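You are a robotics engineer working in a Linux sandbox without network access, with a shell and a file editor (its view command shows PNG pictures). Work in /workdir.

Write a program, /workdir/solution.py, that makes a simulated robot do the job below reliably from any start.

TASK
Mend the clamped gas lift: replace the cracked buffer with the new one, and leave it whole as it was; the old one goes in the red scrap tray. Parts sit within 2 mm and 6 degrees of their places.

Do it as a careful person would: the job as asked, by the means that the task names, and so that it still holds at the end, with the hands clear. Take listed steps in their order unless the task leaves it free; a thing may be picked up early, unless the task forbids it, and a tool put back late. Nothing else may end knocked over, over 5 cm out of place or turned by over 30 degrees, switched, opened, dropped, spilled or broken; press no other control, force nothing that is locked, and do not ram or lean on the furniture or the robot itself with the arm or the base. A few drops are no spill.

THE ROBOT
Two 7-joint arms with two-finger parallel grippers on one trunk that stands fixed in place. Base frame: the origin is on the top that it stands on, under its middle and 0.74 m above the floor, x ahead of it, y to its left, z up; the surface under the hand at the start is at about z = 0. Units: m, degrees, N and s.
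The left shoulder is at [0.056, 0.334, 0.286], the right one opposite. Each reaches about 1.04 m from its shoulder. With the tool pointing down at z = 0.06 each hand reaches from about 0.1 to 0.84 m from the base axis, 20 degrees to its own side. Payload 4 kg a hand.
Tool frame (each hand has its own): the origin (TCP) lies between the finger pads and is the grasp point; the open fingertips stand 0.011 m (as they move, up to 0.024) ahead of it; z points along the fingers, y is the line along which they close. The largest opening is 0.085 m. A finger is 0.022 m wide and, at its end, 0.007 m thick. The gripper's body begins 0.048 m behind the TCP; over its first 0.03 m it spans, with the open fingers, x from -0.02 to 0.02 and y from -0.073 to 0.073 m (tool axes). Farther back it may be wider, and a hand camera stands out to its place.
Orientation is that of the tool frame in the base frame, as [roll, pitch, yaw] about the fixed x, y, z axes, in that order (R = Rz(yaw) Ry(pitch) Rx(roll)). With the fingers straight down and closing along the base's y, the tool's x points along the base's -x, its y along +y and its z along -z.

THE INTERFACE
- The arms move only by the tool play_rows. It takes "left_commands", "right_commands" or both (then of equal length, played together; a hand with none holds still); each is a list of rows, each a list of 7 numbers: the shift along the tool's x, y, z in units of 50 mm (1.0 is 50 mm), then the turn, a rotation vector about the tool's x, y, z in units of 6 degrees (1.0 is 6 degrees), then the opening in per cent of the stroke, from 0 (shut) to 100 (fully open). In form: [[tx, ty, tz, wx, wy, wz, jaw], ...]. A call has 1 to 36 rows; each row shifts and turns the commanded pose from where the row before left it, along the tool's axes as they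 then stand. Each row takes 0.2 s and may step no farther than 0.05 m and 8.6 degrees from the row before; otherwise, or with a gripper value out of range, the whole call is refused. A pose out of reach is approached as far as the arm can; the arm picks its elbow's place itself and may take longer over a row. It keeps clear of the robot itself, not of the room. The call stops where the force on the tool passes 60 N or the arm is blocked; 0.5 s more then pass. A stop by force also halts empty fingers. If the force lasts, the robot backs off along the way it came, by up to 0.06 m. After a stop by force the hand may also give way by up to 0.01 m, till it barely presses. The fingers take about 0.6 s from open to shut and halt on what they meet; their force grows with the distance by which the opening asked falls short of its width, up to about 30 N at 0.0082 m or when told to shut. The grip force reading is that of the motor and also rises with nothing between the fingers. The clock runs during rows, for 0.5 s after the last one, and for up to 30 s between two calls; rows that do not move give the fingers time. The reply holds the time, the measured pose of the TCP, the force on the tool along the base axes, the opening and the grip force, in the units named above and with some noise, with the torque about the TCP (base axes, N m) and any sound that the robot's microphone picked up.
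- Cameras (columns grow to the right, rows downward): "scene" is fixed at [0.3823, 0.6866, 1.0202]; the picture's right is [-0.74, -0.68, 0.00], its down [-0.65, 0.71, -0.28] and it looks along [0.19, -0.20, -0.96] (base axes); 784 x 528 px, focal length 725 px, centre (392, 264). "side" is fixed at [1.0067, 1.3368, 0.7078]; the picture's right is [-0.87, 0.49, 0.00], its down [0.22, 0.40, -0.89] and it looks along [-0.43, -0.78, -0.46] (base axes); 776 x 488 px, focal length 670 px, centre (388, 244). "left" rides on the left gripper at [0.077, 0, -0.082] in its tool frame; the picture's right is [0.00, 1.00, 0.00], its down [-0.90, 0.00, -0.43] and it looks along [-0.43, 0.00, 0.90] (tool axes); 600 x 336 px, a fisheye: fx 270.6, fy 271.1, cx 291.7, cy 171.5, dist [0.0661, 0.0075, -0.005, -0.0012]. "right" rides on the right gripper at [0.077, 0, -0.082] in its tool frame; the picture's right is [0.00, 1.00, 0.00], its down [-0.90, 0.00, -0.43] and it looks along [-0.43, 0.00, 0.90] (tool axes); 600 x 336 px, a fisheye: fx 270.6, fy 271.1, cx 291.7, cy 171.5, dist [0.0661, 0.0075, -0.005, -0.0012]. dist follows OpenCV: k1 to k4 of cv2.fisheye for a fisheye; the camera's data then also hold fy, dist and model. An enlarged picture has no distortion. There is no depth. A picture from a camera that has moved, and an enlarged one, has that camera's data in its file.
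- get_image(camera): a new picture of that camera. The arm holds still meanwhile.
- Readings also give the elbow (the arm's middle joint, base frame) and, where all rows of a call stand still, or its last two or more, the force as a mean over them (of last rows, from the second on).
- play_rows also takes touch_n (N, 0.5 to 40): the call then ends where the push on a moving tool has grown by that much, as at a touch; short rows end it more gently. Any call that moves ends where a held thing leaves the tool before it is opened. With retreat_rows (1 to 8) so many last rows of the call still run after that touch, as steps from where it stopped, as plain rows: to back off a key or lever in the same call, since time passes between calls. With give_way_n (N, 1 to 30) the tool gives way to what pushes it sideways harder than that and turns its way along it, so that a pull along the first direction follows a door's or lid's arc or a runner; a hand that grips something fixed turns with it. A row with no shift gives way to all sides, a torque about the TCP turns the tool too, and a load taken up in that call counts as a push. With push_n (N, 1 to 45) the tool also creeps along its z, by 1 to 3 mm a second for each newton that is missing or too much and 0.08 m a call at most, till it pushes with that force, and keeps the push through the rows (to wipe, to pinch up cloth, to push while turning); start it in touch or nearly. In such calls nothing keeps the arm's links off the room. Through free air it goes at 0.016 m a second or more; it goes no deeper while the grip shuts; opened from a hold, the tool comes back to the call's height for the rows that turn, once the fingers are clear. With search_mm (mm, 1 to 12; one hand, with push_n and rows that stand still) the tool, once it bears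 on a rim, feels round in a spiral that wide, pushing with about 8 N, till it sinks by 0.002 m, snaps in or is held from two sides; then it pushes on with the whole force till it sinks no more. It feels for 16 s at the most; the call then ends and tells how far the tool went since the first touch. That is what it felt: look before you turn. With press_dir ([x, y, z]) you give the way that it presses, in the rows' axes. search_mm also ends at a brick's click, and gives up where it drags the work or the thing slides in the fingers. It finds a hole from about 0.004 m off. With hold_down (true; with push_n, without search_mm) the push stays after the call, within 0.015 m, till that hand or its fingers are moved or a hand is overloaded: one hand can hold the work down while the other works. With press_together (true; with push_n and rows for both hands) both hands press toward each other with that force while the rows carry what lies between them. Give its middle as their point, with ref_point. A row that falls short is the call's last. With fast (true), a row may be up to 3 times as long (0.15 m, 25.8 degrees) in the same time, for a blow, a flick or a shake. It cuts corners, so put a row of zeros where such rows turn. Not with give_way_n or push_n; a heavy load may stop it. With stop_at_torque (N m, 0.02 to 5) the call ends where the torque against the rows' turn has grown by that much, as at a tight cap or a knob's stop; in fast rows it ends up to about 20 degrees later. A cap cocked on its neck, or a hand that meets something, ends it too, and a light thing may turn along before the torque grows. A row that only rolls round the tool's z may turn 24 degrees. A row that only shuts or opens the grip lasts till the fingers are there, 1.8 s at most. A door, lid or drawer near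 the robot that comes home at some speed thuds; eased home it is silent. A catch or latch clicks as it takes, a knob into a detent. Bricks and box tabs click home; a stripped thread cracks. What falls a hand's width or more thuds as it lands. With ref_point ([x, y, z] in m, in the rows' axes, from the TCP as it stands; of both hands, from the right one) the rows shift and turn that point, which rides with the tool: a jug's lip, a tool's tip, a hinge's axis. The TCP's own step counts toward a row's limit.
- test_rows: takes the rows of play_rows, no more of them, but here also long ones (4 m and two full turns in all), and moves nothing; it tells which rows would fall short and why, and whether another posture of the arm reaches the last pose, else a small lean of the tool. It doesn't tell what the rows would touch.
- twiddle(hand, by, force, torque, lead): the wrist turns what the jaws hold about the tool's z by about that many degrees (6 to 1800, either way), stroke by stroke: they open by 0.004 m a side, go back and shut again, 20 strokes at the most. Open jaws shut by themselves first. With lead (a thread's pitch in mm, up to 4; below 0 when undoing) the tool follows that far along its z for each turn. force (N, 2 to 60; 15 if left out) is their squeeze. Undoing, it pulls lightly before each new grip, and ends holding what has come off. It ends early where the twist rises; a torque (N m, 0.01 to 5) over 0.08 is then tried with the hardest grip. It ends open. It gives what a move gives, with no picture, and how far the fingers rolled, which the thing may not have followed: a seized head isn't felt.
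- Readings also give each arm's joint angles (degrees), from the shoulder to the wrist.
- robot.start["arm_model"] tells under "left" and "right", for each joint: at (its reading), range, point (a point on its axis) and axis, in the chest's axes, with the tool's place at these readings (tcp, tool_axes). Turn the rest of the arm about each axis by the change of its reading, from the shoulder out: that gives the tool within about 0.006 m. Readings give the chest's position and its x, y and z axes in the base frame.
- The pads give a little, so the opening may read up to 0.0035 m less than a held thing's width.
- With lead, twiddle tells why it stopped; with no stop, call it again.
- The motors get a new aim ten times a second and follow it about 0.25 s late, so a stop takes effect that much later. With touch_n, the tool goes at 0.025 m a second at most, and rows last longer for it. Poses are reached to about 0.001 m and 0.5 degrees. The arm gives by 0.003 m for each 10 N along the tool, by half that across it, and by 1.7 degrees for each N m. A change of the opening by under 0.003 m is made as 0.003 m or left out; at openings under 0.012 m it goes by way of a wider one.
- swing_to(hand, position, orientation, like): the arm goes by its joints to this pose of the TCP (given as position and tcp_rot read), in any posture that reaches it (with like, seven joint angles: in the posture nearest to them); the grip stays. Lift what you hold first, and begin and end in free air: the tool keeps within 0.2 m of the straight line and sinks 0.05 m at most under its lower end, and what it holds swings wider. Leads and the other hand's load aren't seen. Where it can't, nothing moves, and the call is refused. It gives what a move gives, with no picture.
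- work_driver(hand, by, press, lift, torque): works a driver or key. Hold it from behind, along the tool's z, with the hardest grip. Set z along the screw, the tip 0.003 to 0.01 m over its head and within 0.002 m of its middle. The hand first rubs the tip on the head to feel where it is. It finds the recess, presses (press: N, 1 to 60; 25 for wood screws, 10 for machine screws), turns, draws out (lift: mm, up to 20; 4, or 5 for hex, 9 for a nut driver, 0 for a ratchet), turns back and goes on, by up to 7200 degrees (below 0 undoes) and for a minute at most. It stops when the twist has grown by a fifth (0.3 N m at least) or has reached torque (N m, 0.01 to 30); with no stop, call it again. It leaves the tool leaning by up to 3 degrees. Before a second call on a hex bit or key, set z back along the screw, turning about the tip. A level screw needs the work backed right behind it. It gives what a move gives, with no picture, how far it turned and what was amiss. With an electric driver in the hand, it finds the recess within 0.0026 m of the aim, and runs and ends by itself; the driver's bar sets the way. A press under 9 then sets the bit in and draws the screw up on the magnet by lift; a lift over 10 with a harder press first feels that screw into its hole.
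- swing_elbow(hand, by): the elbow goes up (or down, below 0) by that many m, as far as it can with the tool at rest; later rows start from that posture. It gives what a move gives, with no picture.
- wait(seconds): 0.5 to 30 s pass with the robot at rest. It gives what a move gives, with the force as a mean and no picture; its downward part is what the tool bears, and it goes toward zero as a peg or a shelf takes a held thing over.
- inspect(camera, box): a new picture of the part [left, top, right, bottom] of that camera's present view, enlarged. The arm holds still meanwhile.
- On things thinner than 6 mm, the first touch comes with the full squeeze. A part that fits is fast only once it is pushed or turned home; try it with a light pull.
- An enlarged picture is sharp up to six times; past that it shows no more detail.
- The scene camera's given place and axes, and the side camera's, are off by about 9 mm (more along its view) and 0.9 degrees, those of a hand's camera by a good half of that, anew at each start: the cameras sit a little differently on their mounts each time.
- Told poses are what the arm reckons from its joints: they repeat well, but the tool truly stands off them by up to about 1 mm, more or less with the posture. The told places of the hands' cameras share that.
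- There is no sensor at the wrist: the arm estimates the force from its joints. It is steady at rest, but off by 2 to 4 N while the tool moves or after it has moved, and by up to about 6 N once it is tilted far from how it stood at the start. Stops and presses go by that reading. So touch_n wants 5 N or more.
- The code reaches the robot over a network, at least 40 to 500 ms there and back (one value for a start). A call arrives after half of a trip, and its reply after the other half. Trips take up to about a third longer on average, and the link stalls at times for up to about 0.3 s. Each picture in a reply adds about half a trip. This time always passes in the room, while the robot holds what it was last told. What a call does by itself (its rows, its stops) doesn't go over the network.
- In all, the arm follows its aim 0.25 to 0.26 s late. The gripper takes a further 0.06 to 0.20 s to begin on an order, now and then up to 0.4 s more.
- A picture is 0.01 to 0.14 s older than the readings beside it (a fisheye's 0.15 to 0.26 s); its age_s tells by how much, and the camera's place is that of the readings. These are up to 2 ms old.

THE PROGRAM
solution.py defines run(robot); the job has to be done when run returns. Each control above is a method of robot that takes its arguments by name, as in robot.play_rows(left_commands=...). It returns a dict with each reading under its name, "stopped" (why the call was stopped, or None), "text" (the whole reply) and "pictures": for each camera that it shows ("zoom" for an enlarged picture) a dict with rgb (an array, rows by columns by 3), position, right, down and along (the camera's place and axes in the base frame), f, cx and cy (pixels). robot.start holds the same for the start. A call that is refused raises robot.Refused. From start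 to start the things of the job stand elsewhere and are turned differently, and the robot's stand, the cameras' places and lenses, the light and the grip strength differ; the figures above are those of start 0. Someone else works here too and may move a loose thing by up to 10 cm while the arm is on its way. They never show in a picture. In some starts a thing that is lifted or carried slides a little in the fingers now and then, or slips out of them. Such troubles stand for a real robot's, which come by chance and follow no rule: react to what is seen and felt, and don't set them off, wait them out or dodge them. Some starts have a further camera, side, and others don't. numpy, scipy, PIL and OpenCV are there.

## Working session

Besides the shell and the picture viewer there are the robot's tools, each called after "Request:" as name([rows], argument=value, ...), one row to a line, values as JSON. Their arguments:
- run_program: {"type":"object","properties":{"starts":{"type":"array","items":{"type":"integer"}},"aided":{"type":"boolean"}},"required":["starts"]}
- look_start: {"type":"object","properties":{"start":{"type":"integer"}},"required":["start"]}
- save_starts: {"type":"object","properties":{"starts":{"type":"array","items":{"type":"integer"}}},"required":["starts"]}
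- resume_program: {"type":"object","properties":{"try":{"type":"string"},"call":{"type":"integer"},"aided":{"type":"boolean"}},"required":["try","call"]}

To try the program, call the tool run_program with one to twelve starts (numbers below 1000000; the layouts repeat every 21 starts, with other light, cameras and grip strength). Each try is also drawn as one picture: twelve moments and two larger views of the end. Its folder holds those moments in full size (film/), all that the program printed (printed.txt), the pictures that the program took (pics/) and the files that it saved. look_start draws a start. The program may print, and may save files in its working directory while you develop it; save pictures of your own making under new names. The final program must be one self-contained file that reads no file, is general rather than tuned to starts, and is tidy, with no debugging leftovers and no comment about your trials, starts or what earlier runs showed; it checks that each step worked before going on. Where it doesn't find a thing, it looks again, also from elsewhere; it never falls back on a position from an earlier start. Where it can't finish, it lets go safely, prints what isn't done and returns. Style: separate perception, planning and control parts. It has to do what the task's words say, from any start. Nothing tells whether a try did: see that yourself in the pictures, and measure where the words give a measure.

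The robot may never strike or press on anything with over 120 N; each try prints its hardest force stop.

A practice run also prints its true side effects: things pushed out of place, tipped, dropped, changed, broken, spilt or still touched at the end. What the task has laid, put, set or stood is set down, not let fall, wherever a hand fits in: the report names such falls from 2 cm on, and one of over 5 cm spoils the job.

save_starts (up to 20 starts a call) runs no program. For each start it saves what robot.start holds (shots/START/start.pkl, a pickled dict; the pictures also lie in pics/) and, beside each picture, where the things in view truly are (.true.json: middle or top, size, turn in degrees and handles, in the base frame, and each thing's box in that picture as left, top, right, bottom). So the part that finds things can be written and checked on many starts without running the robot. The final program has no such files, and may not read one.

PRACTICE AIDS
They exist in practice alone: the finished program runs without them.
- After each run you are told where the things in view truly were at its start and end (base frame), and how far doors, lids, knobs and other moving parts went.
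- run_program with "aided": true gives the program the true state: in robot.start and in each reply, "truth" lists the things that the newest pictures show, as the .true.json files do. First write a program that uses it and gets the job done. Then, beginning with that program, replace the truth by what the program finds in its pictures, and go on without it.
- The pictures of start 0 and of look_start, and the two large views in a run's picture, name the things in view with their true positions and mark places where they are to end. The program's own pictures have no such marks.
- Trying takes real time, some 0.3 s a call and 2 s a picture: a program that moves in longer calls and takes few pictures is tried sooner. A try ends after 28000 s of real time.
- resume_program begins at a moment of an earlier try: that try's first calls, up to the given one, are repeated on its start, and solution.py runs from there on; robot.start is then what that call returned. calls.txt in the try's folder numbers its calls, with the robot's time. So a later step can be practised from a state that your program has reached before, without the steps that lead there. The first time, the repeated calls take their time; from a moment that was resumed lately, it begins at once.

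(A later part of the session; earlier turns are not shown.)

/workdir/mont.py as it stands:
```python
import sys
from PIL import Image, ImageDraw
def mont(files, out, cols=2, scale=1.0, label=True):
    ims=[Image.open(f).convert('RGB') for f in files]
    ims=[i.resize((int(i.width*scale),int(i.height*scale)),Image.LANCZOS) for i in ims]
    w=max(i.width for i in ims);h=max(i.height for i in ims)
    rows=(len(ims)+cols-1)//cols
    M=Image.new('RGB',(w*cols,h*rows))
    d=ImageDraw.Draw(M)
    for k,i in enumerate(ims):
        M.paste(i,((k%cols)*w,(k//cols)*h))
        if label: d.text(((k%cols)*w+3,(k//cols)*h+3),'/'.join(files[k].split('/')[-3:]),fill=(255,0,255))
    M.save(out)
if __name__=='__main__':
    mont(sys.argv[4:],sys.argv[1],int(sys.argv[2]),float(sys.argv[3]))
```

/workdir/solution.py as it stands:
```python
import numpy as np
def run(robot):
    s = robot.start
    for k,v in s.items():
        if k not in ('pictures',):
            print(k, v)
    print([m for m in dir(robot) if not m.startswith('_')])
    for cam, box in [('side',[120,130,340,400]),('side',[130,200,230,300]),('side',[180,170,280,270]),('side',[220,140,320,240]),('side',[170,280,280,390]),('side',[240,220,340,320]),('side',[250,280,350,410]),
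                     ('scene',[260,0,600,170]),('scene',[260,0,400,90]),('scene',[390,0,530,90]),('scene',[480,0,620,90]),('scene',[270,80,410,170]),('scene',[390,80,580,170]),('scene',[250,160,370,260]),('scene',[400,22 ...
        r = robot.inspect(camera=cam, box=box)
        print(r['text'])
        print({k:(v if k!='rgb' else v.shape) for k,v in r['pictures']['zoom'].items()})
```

View /workdir/tmp/a.png

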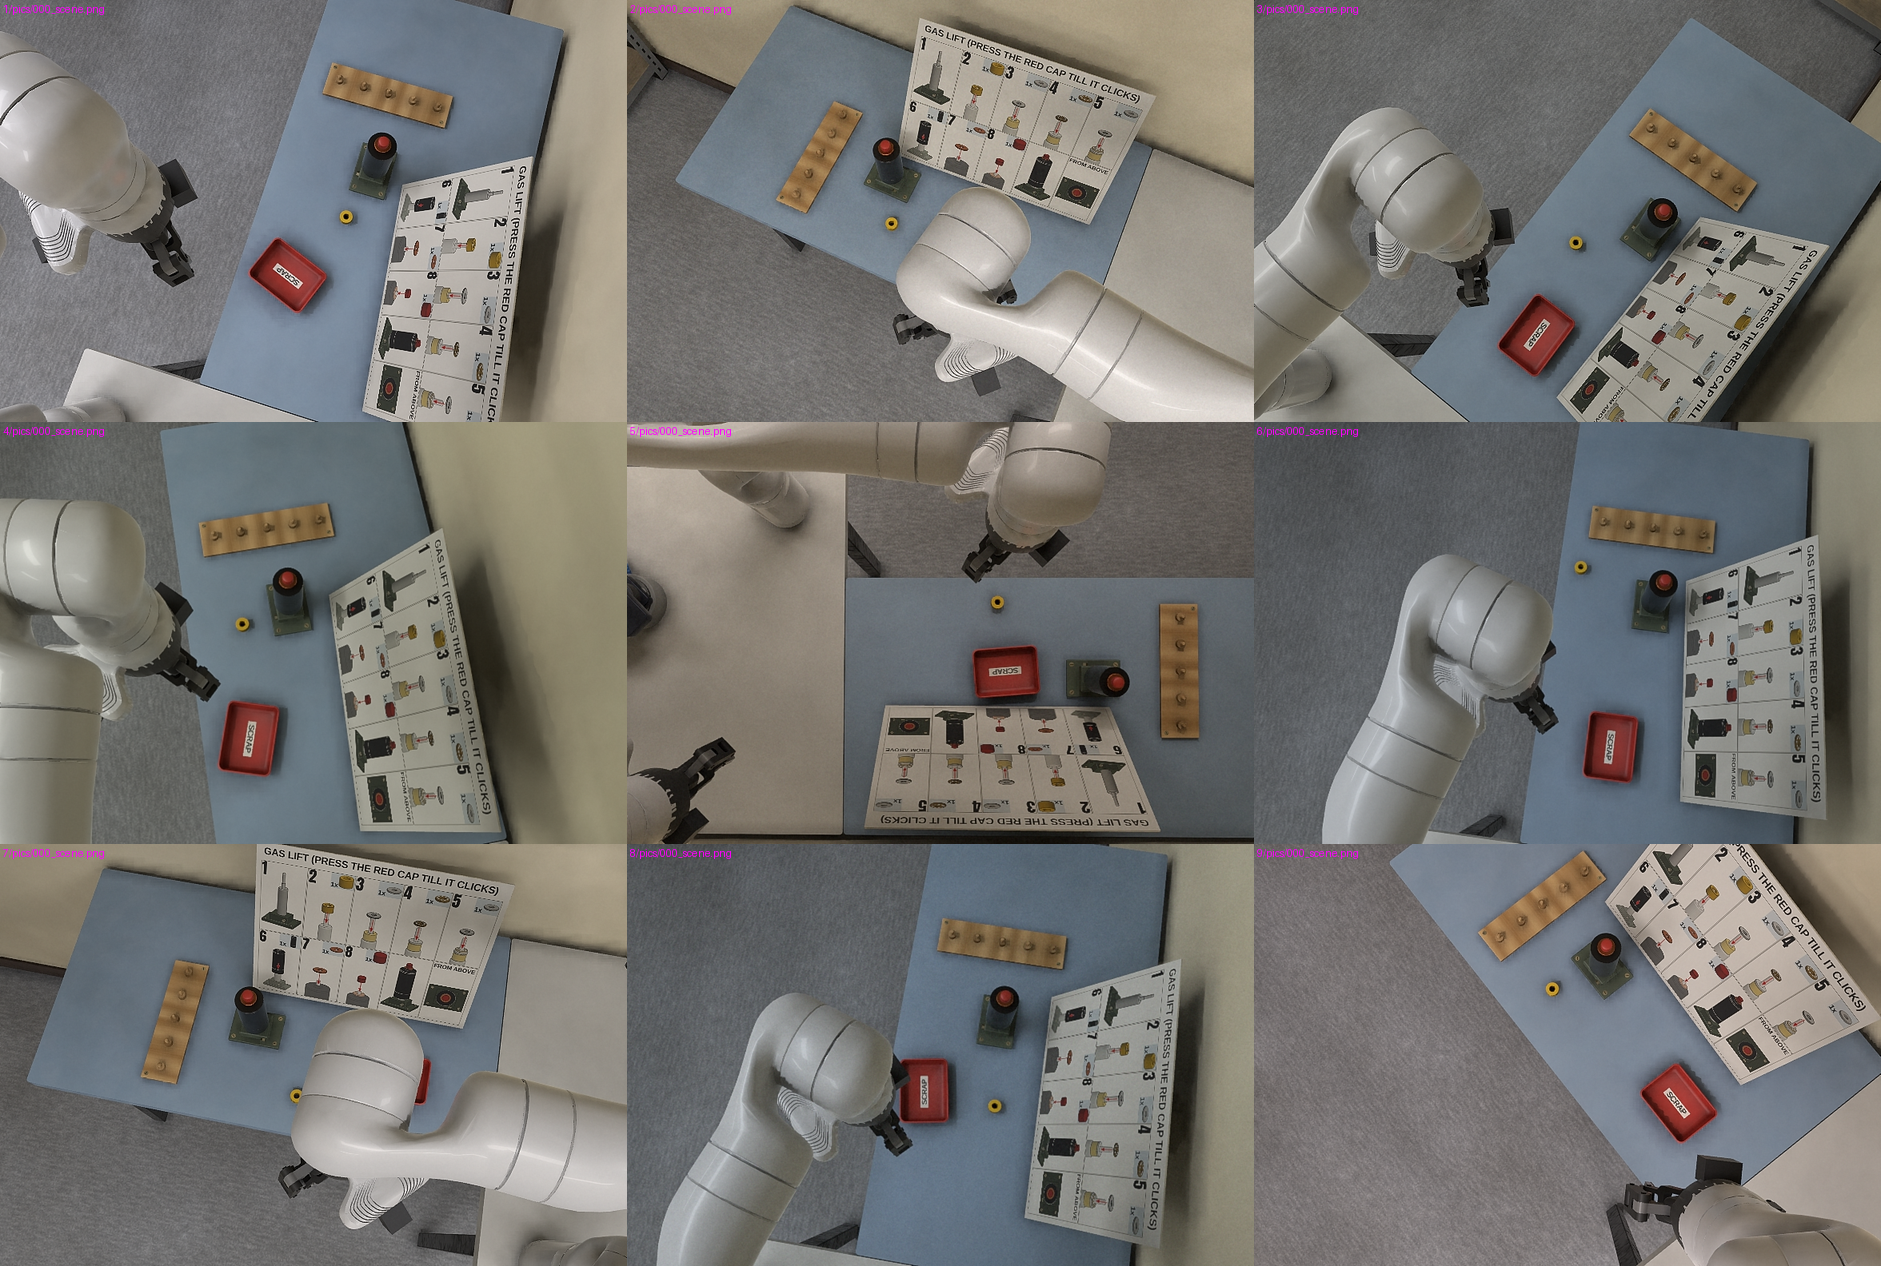

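View /workdir/tmp/b.png

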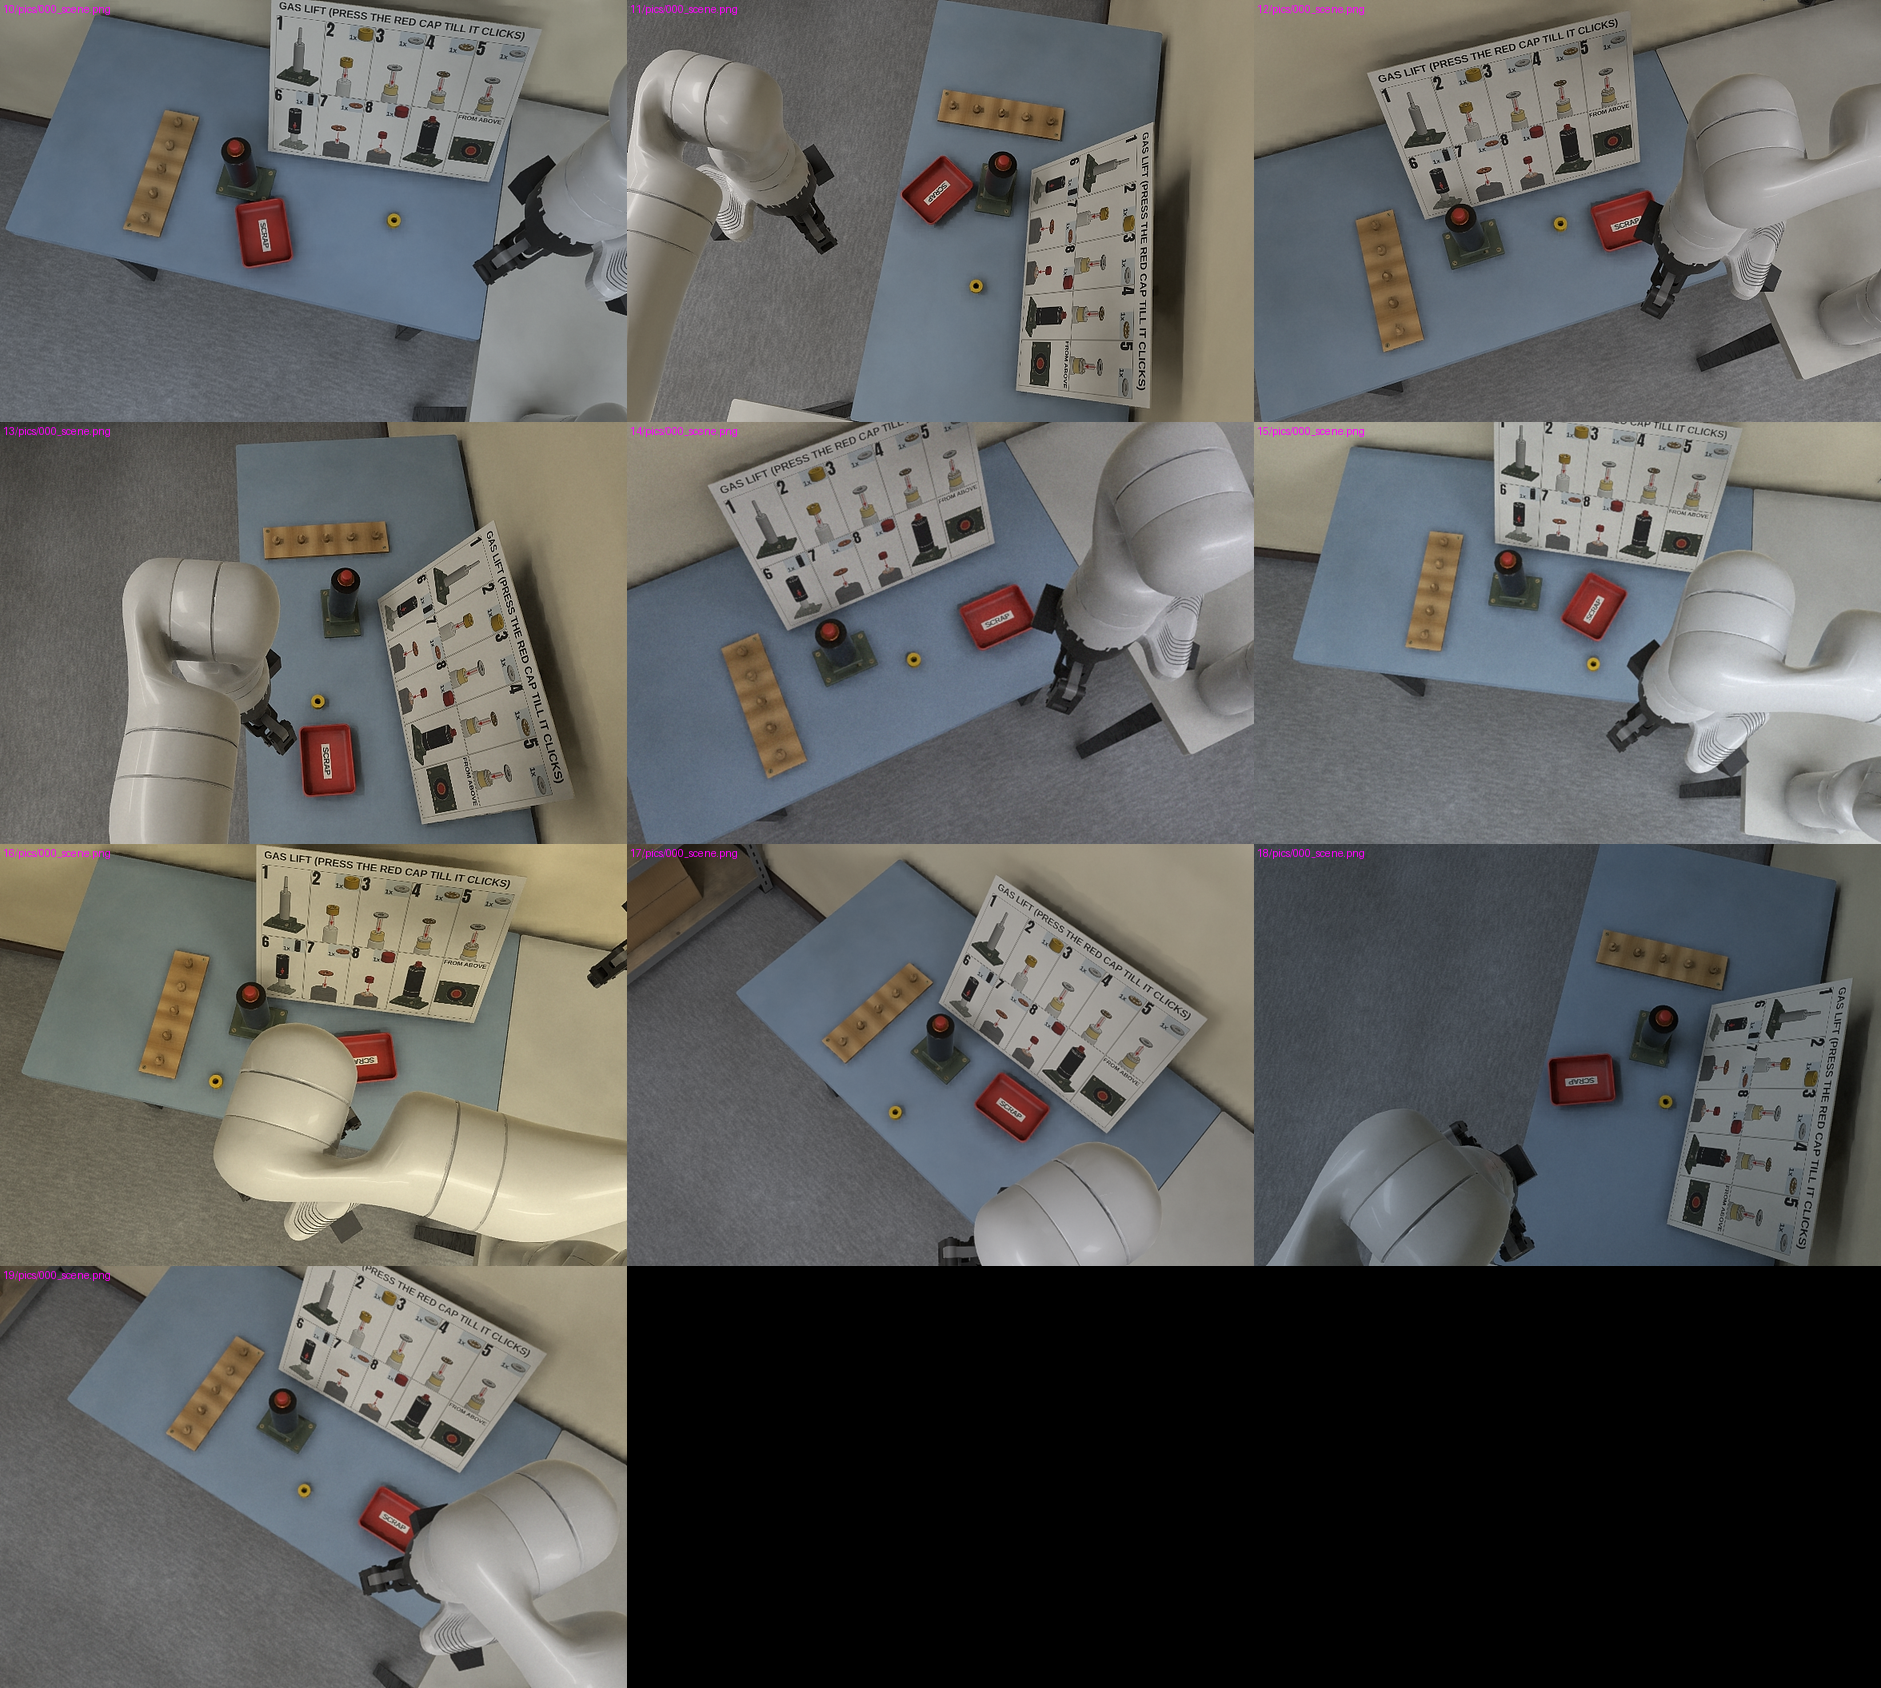

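```bash
cd /workdir; cat > geo.py <<'EOF'
import numpy as np, json, pickle, cv2
def cam_json(p): 
    c=json.load(open(p)); 
    for k in ('position','right','down','along'): c[k]=np.array(c[k])
    return c
def ray(c,u,v):
    if c.get('model')=='fisheye':
        K=np.array([[c['f'],0,c['cx']],[0,c['fy'],c['cy']],[0,0,1]])
        x,y=cv2.fisheye.undistortPoints(np.array([[[u,v]]],float),K,np.array(c['dist']))[0,0]
    else:
        x=(u-c['cx'])/c['f'];y=(v-c['cy'])/c.get('fy',c['f'])
    return c['right']*x+c['down']*y+c['along']
def onz(c,u,v,z):
    d=ray(c,u,v); return c['position']+d*(z-c['position'][2])/d[2]
EOF
python3 - <<'EOF'
import sys; sys.path.insert(0,'/workdir')
from geo import *
import cv2
for i in range(20):
    s=pickle.load(open(f'/workdir/shots/{i}/start.pkl','rb'))
    c=s['pictures']['scene']; im=c['rgb']
    hsv=cv2.cvtColor(im,cv2.COLOR_RGB2HSV)
    m=((hsv[...,0]>10)&(hsv[...,0]<25)&(hsv[...,1]>100)&(hsv[...,2]>50)).astype(np.uint8)
    m=cv2.morphologyEx(m,cv2.MORPH_CLOSE,np.ones((5,5)))
    cs,_=cv2.findContours(m,cv2.RETR_EXTERNAL,cv2.CHAIN_APPROX_NONE)
    t=json.load(open(f'/workdir/shots/{i}/pics/000_scene.true.json'))['things']
    cap=[x for x in t if x['name']=='retaining cap'][0]
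    b=cap['box']; est=onz(c,(b[0]+b[2])/2,(b[1]+b[3])/2,0.163)
    for k in cs:
        if cv2.contourArea(k)<3000: continue
        P=np.array([onz(c,u,v,0.008)[:2] for u,v in k[:,0]],np.float32)
        (x,y),(w,h),a=cv2.minAreaRect(P)
        if abs(max(w,h)-0.23)<0.04: print(i,np.round([x,y,w,h,a],3), 'rel',np.round(np.array([x,y])-est[:2],3),'caperr',np.round(est-cap['centre'],3))
c=cam_json('/workdir/start0/pics/000_scene.json')
for u,v in [(200,174),(198,205),(197,237),(196,271),(194,304)]:
    p=onz(c,u,v,0.015); print(p, np.hypot(p[0]-0.06,p[1]-0.33))
for u,v in [(48,58),(16,368),(605,40),(640,342),(284,166),(568,164)]:
    print(onz(c,u,v,0))
for i in range(20):
  for cam in ('scene','side','left','right'):
    t=json.load(open(f'/workdir/shots/{i}/pics/000_{cam}.true.json'))['things']
    for x in t:
        if x['name'] not in ('new buffer','outer sleeve','copper washer','retaining cap','scrap tray','red scrap tray'): print(i,cam,x)
EOF
```

```text
0 [ 0.814  0.636  0.07   0.25  44.665] rel [0.102 0.126] caperr [0.003 0.002 0.   ]
1 [ 0.818  0.632  0.07   0.251 44.198] rel [0.103 0.123] caperr [0.007 0.001 0.   ]
2 [ 0.804  0.644  0.07   0.247 45.612] rel [0.099 0.126] caperr [-0.003  0.01   0.   ]
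3 [ 0.811  0.627  0.07   0.248 44.894] rel [0.102 0.122] caperr [ 0.001 -0.003  0.   ]
4 [ 0.754  0.617  0.071  0.251 43.782] rel [0.101 0.128] caperr [-0.02   0.017  0.   ]
5 [ 0.814  0.635  0.071  0.247 44.985] rel [0.102 0.121] caperr [0.004 0.006 0.   ]
6 [ 0.803  0.618  0.069  0.245 44.163] rel [0.102 0.122] caperr [-0.007 -0.012  0.   ]
7 [ 0.789  0.647  0.07   0.248 44.714] rel [0.098 0.126] caperr [-0.017  0.013  0.   ]
8 [ 0.839  0.638  0.069  0.245 46.139] rel [0.104 0.125] caperr [0.026 0.004 0.   ]
9 [ 0.828  0.618  0.07   0.25  45.393] rel [0.104 0.121] caperr [ 0.016 -0.011  0.   ]
10 [ 0.823  0.619  0.071  0.252 45.962] rel [0.103 0.125] caperr [ 0.011 -0.014  0.   ]
11 [ 0.813  0.626  0.07   0.248 46.21 ] rel [0.102 0.124] caperr [ 0.004 -0.006  0.   ]
12 [ 0.798  0.668  0.069  0.243 44.202] rel [0.102 0.125] caperr [-0.011  0.035  0.   ]
13 [ 0.806  0.654  0.072  0.25  44.173] rel [0.102 0.127] caperr [-0.004  0.02   0.   ]
14 [ 0.809  0.637  0.068  0.247 44.827] rel [0.103 0.123] caperr [-0.002  0.005  0.   ]
15 [ 0.822  0.63   0.068  0.249 45.204] rel [0.104 0.125] caperr [ 0.01  -0.003  0.   ]
16 [ 0.788  0.605  0.073  0.255 45.442] rel [0.104 0.126] caperr [0.011 0.006 0.   ]
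17 [ 0.811  0.639  0.069  0.247 44.867] rel [0.105 0.124] caperr [-0.001  0.007  0.   ]
17 [ 1.101  1.149  0.157  0.234 44.515] rel [0.395 0.635] caperr [-0.001  0.007  0.   ]
18 [ 0.827  0.621  0.068  0.244 44.746] rel [0.105 0.123] caperr [ 0.014 -0.011  0.   ]
19 [ 0.813  0.638  0.069  0.246 45.067] rel [0.104 0.123] caperr [0.001 0.006 0.   ]
[0.8836727  0.56415383 0.015     ] 0.8563087893781121
[0.84984165 0.60013499 0.015     ] 0.8347590916520764
[0.81465562 0.63529221 0.015     ] 0.8140690569376985
[0.77817875 0.67161226 0.015     ] 0.7952858976037992
[0.74477744 0.70692998 0.015     ] 0.7816625537872831
[1.21523914 0.58863893 0.        ]
[0.86739391 0.93946388 0.        ]
[ 0.58069932 -0.03670791  0.        ]
[0.24277794 0.31759598 0.        ]
[0.80639805 0.46691078 0.        ]
[0.48950617 0.17231163 0.        ]
3 scene {'name': 'leaflet', 'centre': [0.715, 0.305, 0.133], 'size': [0.42, 0.193, 0.265], 'yaw': -137.0, 'tilt': 0, 'foot_top_z': [0.0, 0.265], 'box': [378, 271, 720, 528]}
3 side {'name': 'leaflet', 'centre': [0.715, 0.305, 0.133], 'size': [0.42, 0.193, 0.265], 'yaw': -137.0, 'tilt': 0, 'foot_top_z': [0.0, 0.265], 'box': [53, 169, 383, 476]}
3 left {'name': 'leaflet', 'centre': [0.715, 0.305, 0.133], 'size': [0.42, 0.193, 0.265], 'yaw': -137.0, 'tilt': 0, 'foot_top_z': [0.0, 0.265], 'box': [38, 134, 315, 380]}
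3 right {'name': 'leaflet', 'centre': [0.715, 0.305, 0.133], 'size': [0.42, 0.193, 0.265], 'yaw': -137.0, 'tilt': 0, 'foot_top_z': [0.0, 0.265], 'box': [321, 173, 517, 431]}
4 scene {'name': 'leaflet', 'centre': [0.641, 0.214, 0.133], 'size': [0.42, 0.193, 0.265], 'yaw': -139.0, 'tilt': 0, 'foot_top_z': [0.0, 0.265], 'box': [411, 133, 627, 513]}
4 side {'name': 'leaflet', 'centre': [0.641, 0.214, 0.133], 'size': [0.42, 0.193, 0.265], 'yaw': -139.0, 'tilt': 0, 'foot_top_z': [0.0, 0.265], 'box': [145, 155, 356, 369]}
4 left {'name': 'leaflet', 'centre': [0.641, 0.214, 0.133], 'size': [0.42, 0.193, 0.265], 'yaw': -139.0, 'tilt': 0, 'foot_top_z': [0.0, 0.265], 'box': [-16, 81, 269, 374]}
4 right {'name': 'leaflet', 'centre': [0.641, 0.214, 0.133], 'size': [0.42, 0.193, 0.265], 'yaw': -139.0, 'tilt': 0, 'foot_top_z': [0.0, 0.265], 'box': [262, 121, 428, 368]}
8 scene {'name': 'leaflet', 'centre': [0.744, 0.269, 0.133], 'size': [0.42, 0.193, 0.265], 'yaw': -134.0, 'tilt': 0, 'foot_top_z': [0.0, 0.265], 'box': [497, 144, 695, 507]}
8 side {'name': 'leaflet', 'centre': [0.744, 0.269, 0.133], 'size': [0.42, 0.193, 0.265], 'yaw': -134.0, 'tilt': 0, 'foot_top_z': [0.0, 0.265], 'box': [8, 194, 305, 475]}
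8 left {'name': 'leaflet', 'centre': [0.744, 0.269, 0.133], 'size': [0.42, 0.193, 0.265], 'yaw': -134.0, 'tilt': 0, 'foot_top_z': [0.0, 0.265], 'box': [31, 156, 310, 381]}
8 right {'name': 'leaflet', 'centre': [0.744, 0.269, 0.133], 'size': [0.42, 0.193, 0.265], 'yaw': -134.0, 'tilt': 0, 'foot_top_z': [0.0, 0.265], 'box': [311, 187, 505, 428]}
13 scene {'name': 'leaflet', 'centre': [0.71, 0.249, 0.133], 'size': [0.42, 0.193, 0.265], 'yaw': -131.0, 'tilt': 0, 'foot_top_z': [0.0, 0.265], 'box': [472, 122, 720, 503]}
13 side {'name': 'leaflet', 'centre': [0.71, 0.249, 0.133], 'size': [0.42, 0.193, 0.265], 'yaw': -131.0, 'tilt': 0, 'foot_top_z': [0.0, 0.265], 'box': [51, 144, 367, 448]}
13 left {'name': 'leaflet', 'centre': [0.71, 0.249, 0.133], 'size': [0.42, 0.193, 0.265], 'yaw': -131.0, 'tilt': 0, 'foot_top_z': [0.0, 0.265], 'box': [30, 153, 312, 382]}
13 right {'name': 'leaflet', 'centre': [0.71, 0.249, 0.133], 'size': [0.42, 0.193, 0.265], 'yaw': -131.0, 'tilt': 0, 'foot_top_z': [0.0, 0.265], 'box': [292, 176, 481, 408]}
16 scene {'name': 'leaflet', 'centre': [0.659, 0.225, 0.133], 'size': [0.42, 0.193, 0.265], 'yaw': -130.0, 'tilt': 0, 'foot_top_z': [0.0, 0.265], 'box': [321, 0, 659, 224]}
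16 side {'name': 'leaflet', 'centre': [0.659, 0.225, 0.133], 'size': [0.42, 0.193, 0.265], 'yaw': -130.0, 'tilt': 0, 'foot_top_z': [0.0, 0.265], 'box': [313, 168, 582, 455]}
16 left {'name': 'leaflet', 'centre': [0.659, 0.225, 0.133], 'size': [0.42, 0.193, 0.265], 'yaw': -130.0, 'tilt': 0, 'foot_top_z': [0.0, 0.265], 'box': [-20, 132, 244, 372]}
16 right {'name': 'leaflet', 'centre': [0.659, 0.225, 0.133], 'size': [0.42, 0.193, 0.265], 'yaw': -130.0, 'tilt': 0, 'foot_top_z': [0.0, 0.265], 'box': [271, 152, 486, 416]}
```

```bash
cd /workdir; cat > lib0.py <<'EOF'
import numpy as np, time, pickle
from scipy.spatial.transform import Rotation as Rot
def facing(az, lean=0.0):
    R0=np.diag([-1.,1.,-1.])
    return Rot.from_euler('z',az,degrees=True).as_matrix()@Rot.from_euler('y',-lean,degrees=True).as_matrix()@R0
class Arm:
    def __init__(s,robot):
        s.r=robot; s.last=robot.start; s.jaw=min(100,s.last['left_gripper_width']/0.085*100); s.verbose=True
    @property
    def p(s): return np.array(s.last['left_position'])
    @property
    def R(s): return Rot.from_euler('xyz',s.last['left_tcp_rot'],degrees=True).as_matrix()
    def rows(s,p,R,step=0.04,astep=7,jaw=None):
        p0,R0=s.p,s.R
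        rv=Rot.from_matrix(R0.T@R).as_rotvec()
        n=int(max(1,np.ceil(np.linalg.norm(p-p0)/step),np.ceil(np.degrees(np.linalg.norm(rv))/astep)))
        out=[]
        for i in range(n):
            Ri=R0@Rot.from_rotvec(rv*i/n).as_matrix()
            out.append([*map(float,Ri.T@(p-p0)/n/0.05),*map(float,np.degrees(rv)/n/6),float(s.jaw)])
        return out
    def show(s,tag=''):
        l=s.last
        print(tag,'t',l['clock'],'p',l['left_position'],'rot',l['left_tcp_rot'],'F',l['left_force'],'T',l['left_ft_torque'],'w',l['left_gripper_width'],'g',l['left_grasp_force'],'q',l['left_joint angles'],'stop',l['stopped'],'pics',list(l.get('pictures',{})), [x for x in l['text'].split('\n') if not x.startswith(('left_','right_','chest','clock'))])
    def play(s,rows,tag='',**k):
        s.last=s.r.play_rows(left_commands=rows,**k); s.show(tag); return s.last
    def move(s,p,R=None,step=0.04,mm=None,tag='',**k):
        if mm is not None: s.jaw=mm/85*100
        R=s.R if R is None else R
        rows=s.rows(np.array(p,float),R,step)
        while rows:
            s.play(rows[:36],tag+' -> '+str(np.round(p,4)),**k); rows=rows[36:]
            if s.last['stopped']: break
        return s.last
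    def grip(s,mm,n=1):
        s.jaw=mm/85*100
        return s.play([[0,0,0,0,0,0,float(s.jaw)]]*n,'grip %s'%mm)
    def zoom(s,cam,P,half=0.05):
        c=s.r.start['pictures'][cam] if cam in s.r.start.get('pictures',{}) else CAMS[cam]
        d=np.array(P)-c['position']; z=d@c['along']
        u=c['cx']+c['f']*(d@c['right'])/z; v=c['cy']+c['f']*(d@c['down'])/z; h=c['f']*half/z
        return s.r.inspect(camera=cam,box=[int(u-h*1.5),int(v-h),int(u+h*1.5),int(v+h)])
def truth(r):
    for t in r.get('truth',[]): print('   TRUTH',t)
EOF
cat > exp.py <<'EOF'
def run(robot):
    a=Arm(robot)
    L=np.array([0.708,0.508])
    R=facing(15)
    t0=time.time()
    a.move([0.62,0.485,0.25],R); print(time.time()-t0); print(a.last.keys())
    for z in (0.22,0.24,0.26,0.28):
        print(z,robot.test_rows(left_commands=a.rows(np.array([*L,z]),R))['text'])
    a.move([*L,0.21],R)
    a.move([*L,0.21],R)
    r=robot.get_image(camera='left'); truth(r)
    print({k:(v if k!='rgb' else v.shape) for k,v in r['pictures']['left'].items()})
    for box in ([142,168,442,336],[192,224,392,336],[242,250,342,306]):
        r=robot.inspect(camera='left',box=box); print(r['text'])
        print({k:(v if k!='rgb' else v.shape) for k,v in r['pictures']['zoom'].items()})
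    a.zoom('side',[*L,0.3],0.2)
    a.zoom('side',[*L,0.22],0.07)
    for mm in (60,40,30,20,0):
        a.grip(mm)
        r=robot.inspect(camera='left',box=[192,224,392,336])
        a.zoom('side',[*L,0.22],0.07)
EOF
cat lib0.py exp.py > solution.py
```

```text
(no output)
```

Request:
run_program(starts=[0], aided=true)

```text
start 0: the program ran to its end; ended at 18 s after 28 calls; force stops 0; side effects: none; picture: runs/003_start0/film.png
truly, at the start (base frame, m): new buffer middle [0.555, 0.419, 0.008], turned 96.0 degrees; outer sleeve middle [0.708, 0.508, 0.094], turned -135.0 degrees; copper washer middle [0.708, 0.508, 0.153], turned -135.0 degrees; retaining cap middle [0.708, 0.508, 0.163], turned -135.0 degrees; scrap tray top [0.606, 0.536, 0.004], turned -151.0 degrees
truly, at the end (base frame, m): new buffer middle [0.555, 0.419, 0.008], turned 96.0 degrees; outer sleeve middle [0.708, 0.508, 0.094], turned -135.0 degrees; copper washer middle [0.708, 0.508, 0.153], turned -135.0 degrees; retaining cap middle [0.708, 0.508, 0.163], turned -135.0 degrees; scrap tray top [0.606, 0.536, 0.004], turned -151.0 degrees; red scrap tray middle [0.606, 0.536, 0.013], turned -151.0 degrees; leaflet middle [0.712, 0.251, 0.133], turned -137.0 degrees
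 array([0.6317, 0.4888, 0.2899]), 'right': array([-0.2571,  0.9664, -0.0015]), 'down': array([0.8694, 0.232 , 0.4362]), 'along': array([ 0.4219,  0.1109, -0.8998]), 'f': 270.6, 'cx': 291.7, 'cy': 171.5, 'fy': 271.1, 'dist': array([ 0.0661,  0.0075, -0.005 , -0.0012]), 'model': 'fisheye', 'age_s': 0.215, 'rgb': (336, 600, 3)}
1.63 times; it has an f, cx and cy of its own
{'position': array([0.6317, 0.4888, 0.2901]), 'right': array([-0.2572,  0.9663, -0.0014]), 'down': array([0.8693, 0.232 , 0.4364]), 'along': array([ 0.4221,  0.111 , -0.8998]), 'f': 442.2, 'cx': 299.1, 'cy': 138.7, 'age_s': 0.204, 'rgb': (600, 600, 3)}
2.59 times; it has an f, cx and cy of its own
{'position': array([0.6317, 0.4888, 0.2902]), 'right': array([-0.2572,  0.9663, -0.0014]), 'down': array([0.8692, 0.2319, 0.4366]), 'along': array([ 0.4223,  0.111 , -0.8996]), 'f': 701.6, 'cx': 298.9, 'cy': -15.2, 'age_s': 0.209, 'rgb': (600, 600, 3)}
5.55 times; it has an f, cx and cy of its own
{'position': array([0.6317, 0.4888, 0.2902]), 'right': array([-0.2571,  0.9664, -0.0014]), 'down': array([0.8692, 0.2319, 0.4367]), 'along': array([ 0.4223,  0.111 , -0.8996]), 'f': 1502.2, 'cx': 297.8, 'cy': -325.7, 'age_s': 0.217, 'rgb': (600, 600, 3)}
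grip 60 t 10.5 p [0.7078, 0.5082, 0.209] rot [-179.9, 0.4, -165.0] F [1.5, 0.5, -1.3] T [-0.26, 0.32, 0.05] w 0.0604 g 0.0 q [-11.5, 57.7, 16.7, 31.4, -14.3, 91.6, -174.9] stop None pics [] ["left joints allow a turn about the tool's z of: [360.0, 0.0]"]
grip 40 t 12.3 p [0.7078, 0.5082, 0.209] rot [-179.9, 0.4, -165.0] F [1.5, 0.5, -1.3] T [-0.26, 0.31, 0.05] w 0.0405 g 0.1 q [-11.5, 57.7, 16.7, 31.4, -14.3, 91.6, -174.9] stop None pics [] ["left joints allow a turn about the tool's z of: [360.0, 0.0]"]
grip 30 t 14.1 p [0.7078, 0.5082, 0.209] rot [-179.9, 0.4, -165.0] F [1.6, 0.5, -1.3] T [-0.25, 0.33, 0.06] w 0.0304 g 0.1 q [-11.5, 57.7, 16.7, 31.4, -14.3, 91.6, -174.9] stop None pics [] ["left joints allow a turn about the tool's z of: [360.0, 0.0]"]
grip 20 t 15.8 p [0.7078, 0.5082, 0.2089] rot [-179.9, 0.4, -165.0] F [1.5, 0.5, -1.3] T [-0.26, 0.31, 0.06] w 0.0203 g 0.0 q [-11.5, 57.7, 16.7, 31.5, -14.3, 91.5, -174.9] stop None pics [] ["left joints allow a turn about the tool's z of: [360.0, 0.0]"]
grip 0 t 17.5 p [0.7079, 0.5082, 0.2089] rot [-179.8, 0.4, -165.0] F [1.5, 0.6, -1.3] T [-0.26, 0.32, 0.05] w 0.0 g 21.0 q [-11.5, 57.7, 16.7, 31.5, -14.3, 91.5, -174.9] stop None pics [] ["left joints allow a turn about the tool's z of: [360.0, 0.0]"]
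```

```bash
cd /workdir; head -c 5500 runs/003_start0/printed.txt; ls runs/003_start0/pics/*.png; P=runs/003_start0/pics; python3 mont.py tmp/a.png 3 0.8 $(ls $P/*.png | grep -v 000_)
```

```text
 -> [0.62  0.485 0.25 ] t 3.2 p [0.619, 0.4851, 0.2501] rot [-179.9, 0.2, -165.0] F [0.4, 0.2, -2.1] T [-0.1, -0.01, -0.04] w 0.0851 g 0.1 q [-11.1, 39.6, 9.8, 59.7, -6.5, 80.9, -175.3] stop None pics [] ["left joints allow a turn about the tool's z of: [360.0, 0.0]"]
2.6027309894561768
dict_keys(['stopped', 'text', 'clock', 'left_position', 'left_tcp_rot', 'left_force', 'left_ft_torque', 'left_gripper_width', 'left_grasp_force', 'left_joint angles', 'left_elbow', 'right_position', 'right_tcp_rot', 'right_force', 'right_ft_torque', 'right_gripper_width', 'right_grasp_force', 'right_joint angles', 'right_elbow', "left joints allow a turn about the tool's z of", 'chest position', 'chest axes', 'truth', 'pictures'])
0.22 every row is in reach
0.24 every row is in reach
0.26 every row is in reach
0.28 left hand would fall short: row 3 (row 3: joint 7 at its end (1 is at the shoulder); short by 0.007 m and 0.0 degrees; no clear posture reaches the last pose from here; it does with the tool turned by [13.0, -7.0, 0.0] degrees about the base axes)
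 -> [0.708 0.508 0.21 ] t 5.4 p [0.7085, 0.508, 0.2098] rot [179.9, -0.5, -165.0] F [-0.6, -1.0, -1.4] T [-0.11, -0.02, 0.08] w 0.0851 g 0.1 q [-11.7, 59.0, 16.8, 28.4, -14.3, 94.1, -175.3] stop None pics [] ["left joints allow a turn about the tool's z of: [360.0, 0.0]"]
 -> [0.708 0.508 0.21 ] t 7.1 p [0.7078, 0.5083, 0.2088] rot [-179.9, 0.4, -165.0] F [1.5, 0.5, -1.3] T [-0.26, 0.31, 0.06] w 0.0851 g 0.1 q [-11.5, 57.7, 16.7, 31.4, -14.3, 91.6, -174.9] stop None pics [] ["left joints allow a turn about the tool's z of: [360.0, 0.0]"]
   TRUTH {'name': 'new buffer', 'centre': [0.555, 0.419, 0.008], 'size': [0.024, 0.024, 0.015], 'yaw': 96.0, 'tilt': 0, 'foot_top_z': [0.0, 0.015]}
   TRUTH {'name': 'outer sleeve', 'centre': [0.708, 0.508, 0.094], 'size': [0.05, 0.05, 0.115], 'yaw': -135.0, 'tilt': 0, 'foot_top_z': [0.037, 0.152]}
   TRUTH {'name': 'copper washer', 'centre': [0.708, 0.508, 0.153], 'size': [0.028, 0.028, 0.002], 'yaw': -135.0, 'tilt': 0, 'foot_top_z': [0.152, 0.154]}
   TRUTH {'name': 'retaining cap', 'centre': [0.708, 0.508, 0.163], 'size': [0.018, 0.018, 0.014], 'yaw': -135.0, 'tilt': 0, 'foot_top_z': [0.155, 0.17]}
   TRUTH {'name': 'scrap tray', 'top': [0.606, 0.536, 0.004], 'size': [0.106, 0.076], 'yaw': -151.0}
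   TRUTH {'name': 'red scrap tray', 'centre': [0.606, 0.536, 0.013], 'size': [0.12, 0.09, 0.025], 'yaw': -151.0, 'tilt': 0, 'foot_top_z': [0.0, 0.025]}
   TRUTH {'name': 'leaflet', 'centre': [0.712, 0.251, 0.133], 'size': [0.42, 0.193, 0.265], 'yaw': -137.0, 'tilt': 0, 'foot_top_z': [0.0, 0.265]}
{'position': array([0.6317, 0.4888, 0.2899]), 'right': array([-0.2571,  0.9664, -0.0015]), 'down': array([0.8694, 0.232 , 0.4362]), 'along': array([ 0.4219,  0.1109, -0.8998]), 'f': 270.6, 'cx': 291.7, 'cy': 171.5, 'fy': 271.1, 'dist': array([ 0.0661,  0.0075, -0.005 , -0.0012]), 'model': 'fisheye', 'age_s': 0.215, 'rgb': (336, 600, 3)}
1.63 times; it has an f, cx and cy of its own
{'position': array([0.6317, 0.4888, 0.2901]), 'right': array([-0.2572,  0.9663, -0.0014]), 'down': array([0.8693, 0.232 , 0.4364]), 'along': array([ 0.4221,  0.111 , -0.8998]), 'f': 442.2, 'cx': 299.1, 'cy': 138.7, 'age_s': 0.204, 'rgb': (600, 600, 3)}
2.59 times; it has an f, cx and cy of its own
{'position': array([0.6317, 0.4888, 0.2902]), 'right': array([-0.2572,  0.9663, -0.0014]), 'down': array([0.8692, 0.2319, 0.4366]), 'along': array([ 0.4223,  0.111 , -0.8996]), 'f': 701.6, 'cx': 298.9, 'cy': -15.2, 'age_s': 0.209, 'rgb': (600, 600, 3)}
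5.55 times; it has an f, cx and cy of its own
{'position': array([0.6317, 0.4888, 0.2902]), 'right': array([-0.2571,  0.9664, -0.0014]), 'down': array([0.8692, 0.2319, 0.4367]), 'along': array([ 0.4223,  0.111 , -0.8996]), 'f': 1502.2, 'cx': 297.8, 'cy': -325.7, 'age_s': 0.217, 'rgb': (600, 600, 3)}
grip 60 t 10.5 p [0.7078, 0.5082, 0.209] rot [-179.9, 0.4, -165.0] F [1.5, 0.5, -1.3] T [-0.26, 0.32, 0.05] w 0.0604 g 0.0 q [-11.5, 57.7, 16.7, 31.4, -14.3, 91.6, -174.9] stop None pics [] ["left joints allow a turn about the tool's z of: [360.0, 0.0]"]
grip 40 t 12.3 p [0.7078, 0.5082, 0.209] rot [-179.9, 0.4, -165.0] F [1.5, 0.5, -1.3] T [-0.26, 0.31, 0.05] w 0.0405 g 0.1 q [-11.5, 57.7, 16.7, 31.4, -14.3, 91.6, -174.9] stop None pics [] ["left joints allow a turn about the tool's z of: [360.0, 0.0]"]
grip 30 t 14.1 p [0.7078, 0.5082, 0.209] rot [-179.9, 0.4, -165.0] F [1.6, 0.5, -1.3] T [-0.25, 0.33, 0.06] w 0.0304 g 0.1 q [-11.5, 57.7, 16.7, 31.4, -14.3, 91.6, -174.9] stop None pics [] ["left joints allow a turn about the tool's z of: [360.0, 0.0]"]
grip 20 t 15.8 p [0.7078, 0.5082, 0.2089] rot [-179.9, 0.4, -165.0] F [1.5, 0.5, -1.3] T [-0.26, 0.31, 0.06] w 0.0203 g 0.0 q [-11.5, 57.7, 16.7, 31.5, -14.3, 91.5, -174.9] stop None pics [] ["left joints allow a turn about the tool's z of: [360.0, 0.0]"]
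grip 0 t 17.5 p [0.7079, 0.5082, 0.2089] rot [-179.8, 0.4, -165.0] F [1.5, 0.6, -1.3] T [-0.26, 0.32, 0.05] w 0.0 g 21.0 q [-11.5, 57.7, 16.7, 31.5, -14.3, 91.5, -174.9] stop None pics [] ["left joints allow a turn about the tool's z of: [360.0, 0.0]"]
runs/003_start0/pics/000_left.png
runs/003_start0/pics/000_right.png
runs/003_start0/pics/000_scene.png
runs/003_start0/pics/000_side.png
runs/003_start0/pics/009_left.png
runs/003_start0/pics/010_zoom.png
runs/003_start0/pics/011_zoom.png
runs/003_start0/pics/012_zoom.png
runs/003_start0/pics/013_zoom.png
runs/003_start0/pics/014_zoom.png
runs/003_start0/pics/017_zoom.png
runs/003_start0/pics/018_zoom.png
runs/003_start0/pics/020_zoom.png
runs/003_start0/pics/021_zoom.png
runs/003_start0/pics/023_zoom.png
runs/003_start0/pics/024_zoom.png
runs/003_start0/pics/027_zoom.png
runs/003_start0/pics/028_zoom.png
runs/003_start0/pics/030_zoom.png
runs/003_start0/pics/031_zoom.png
```

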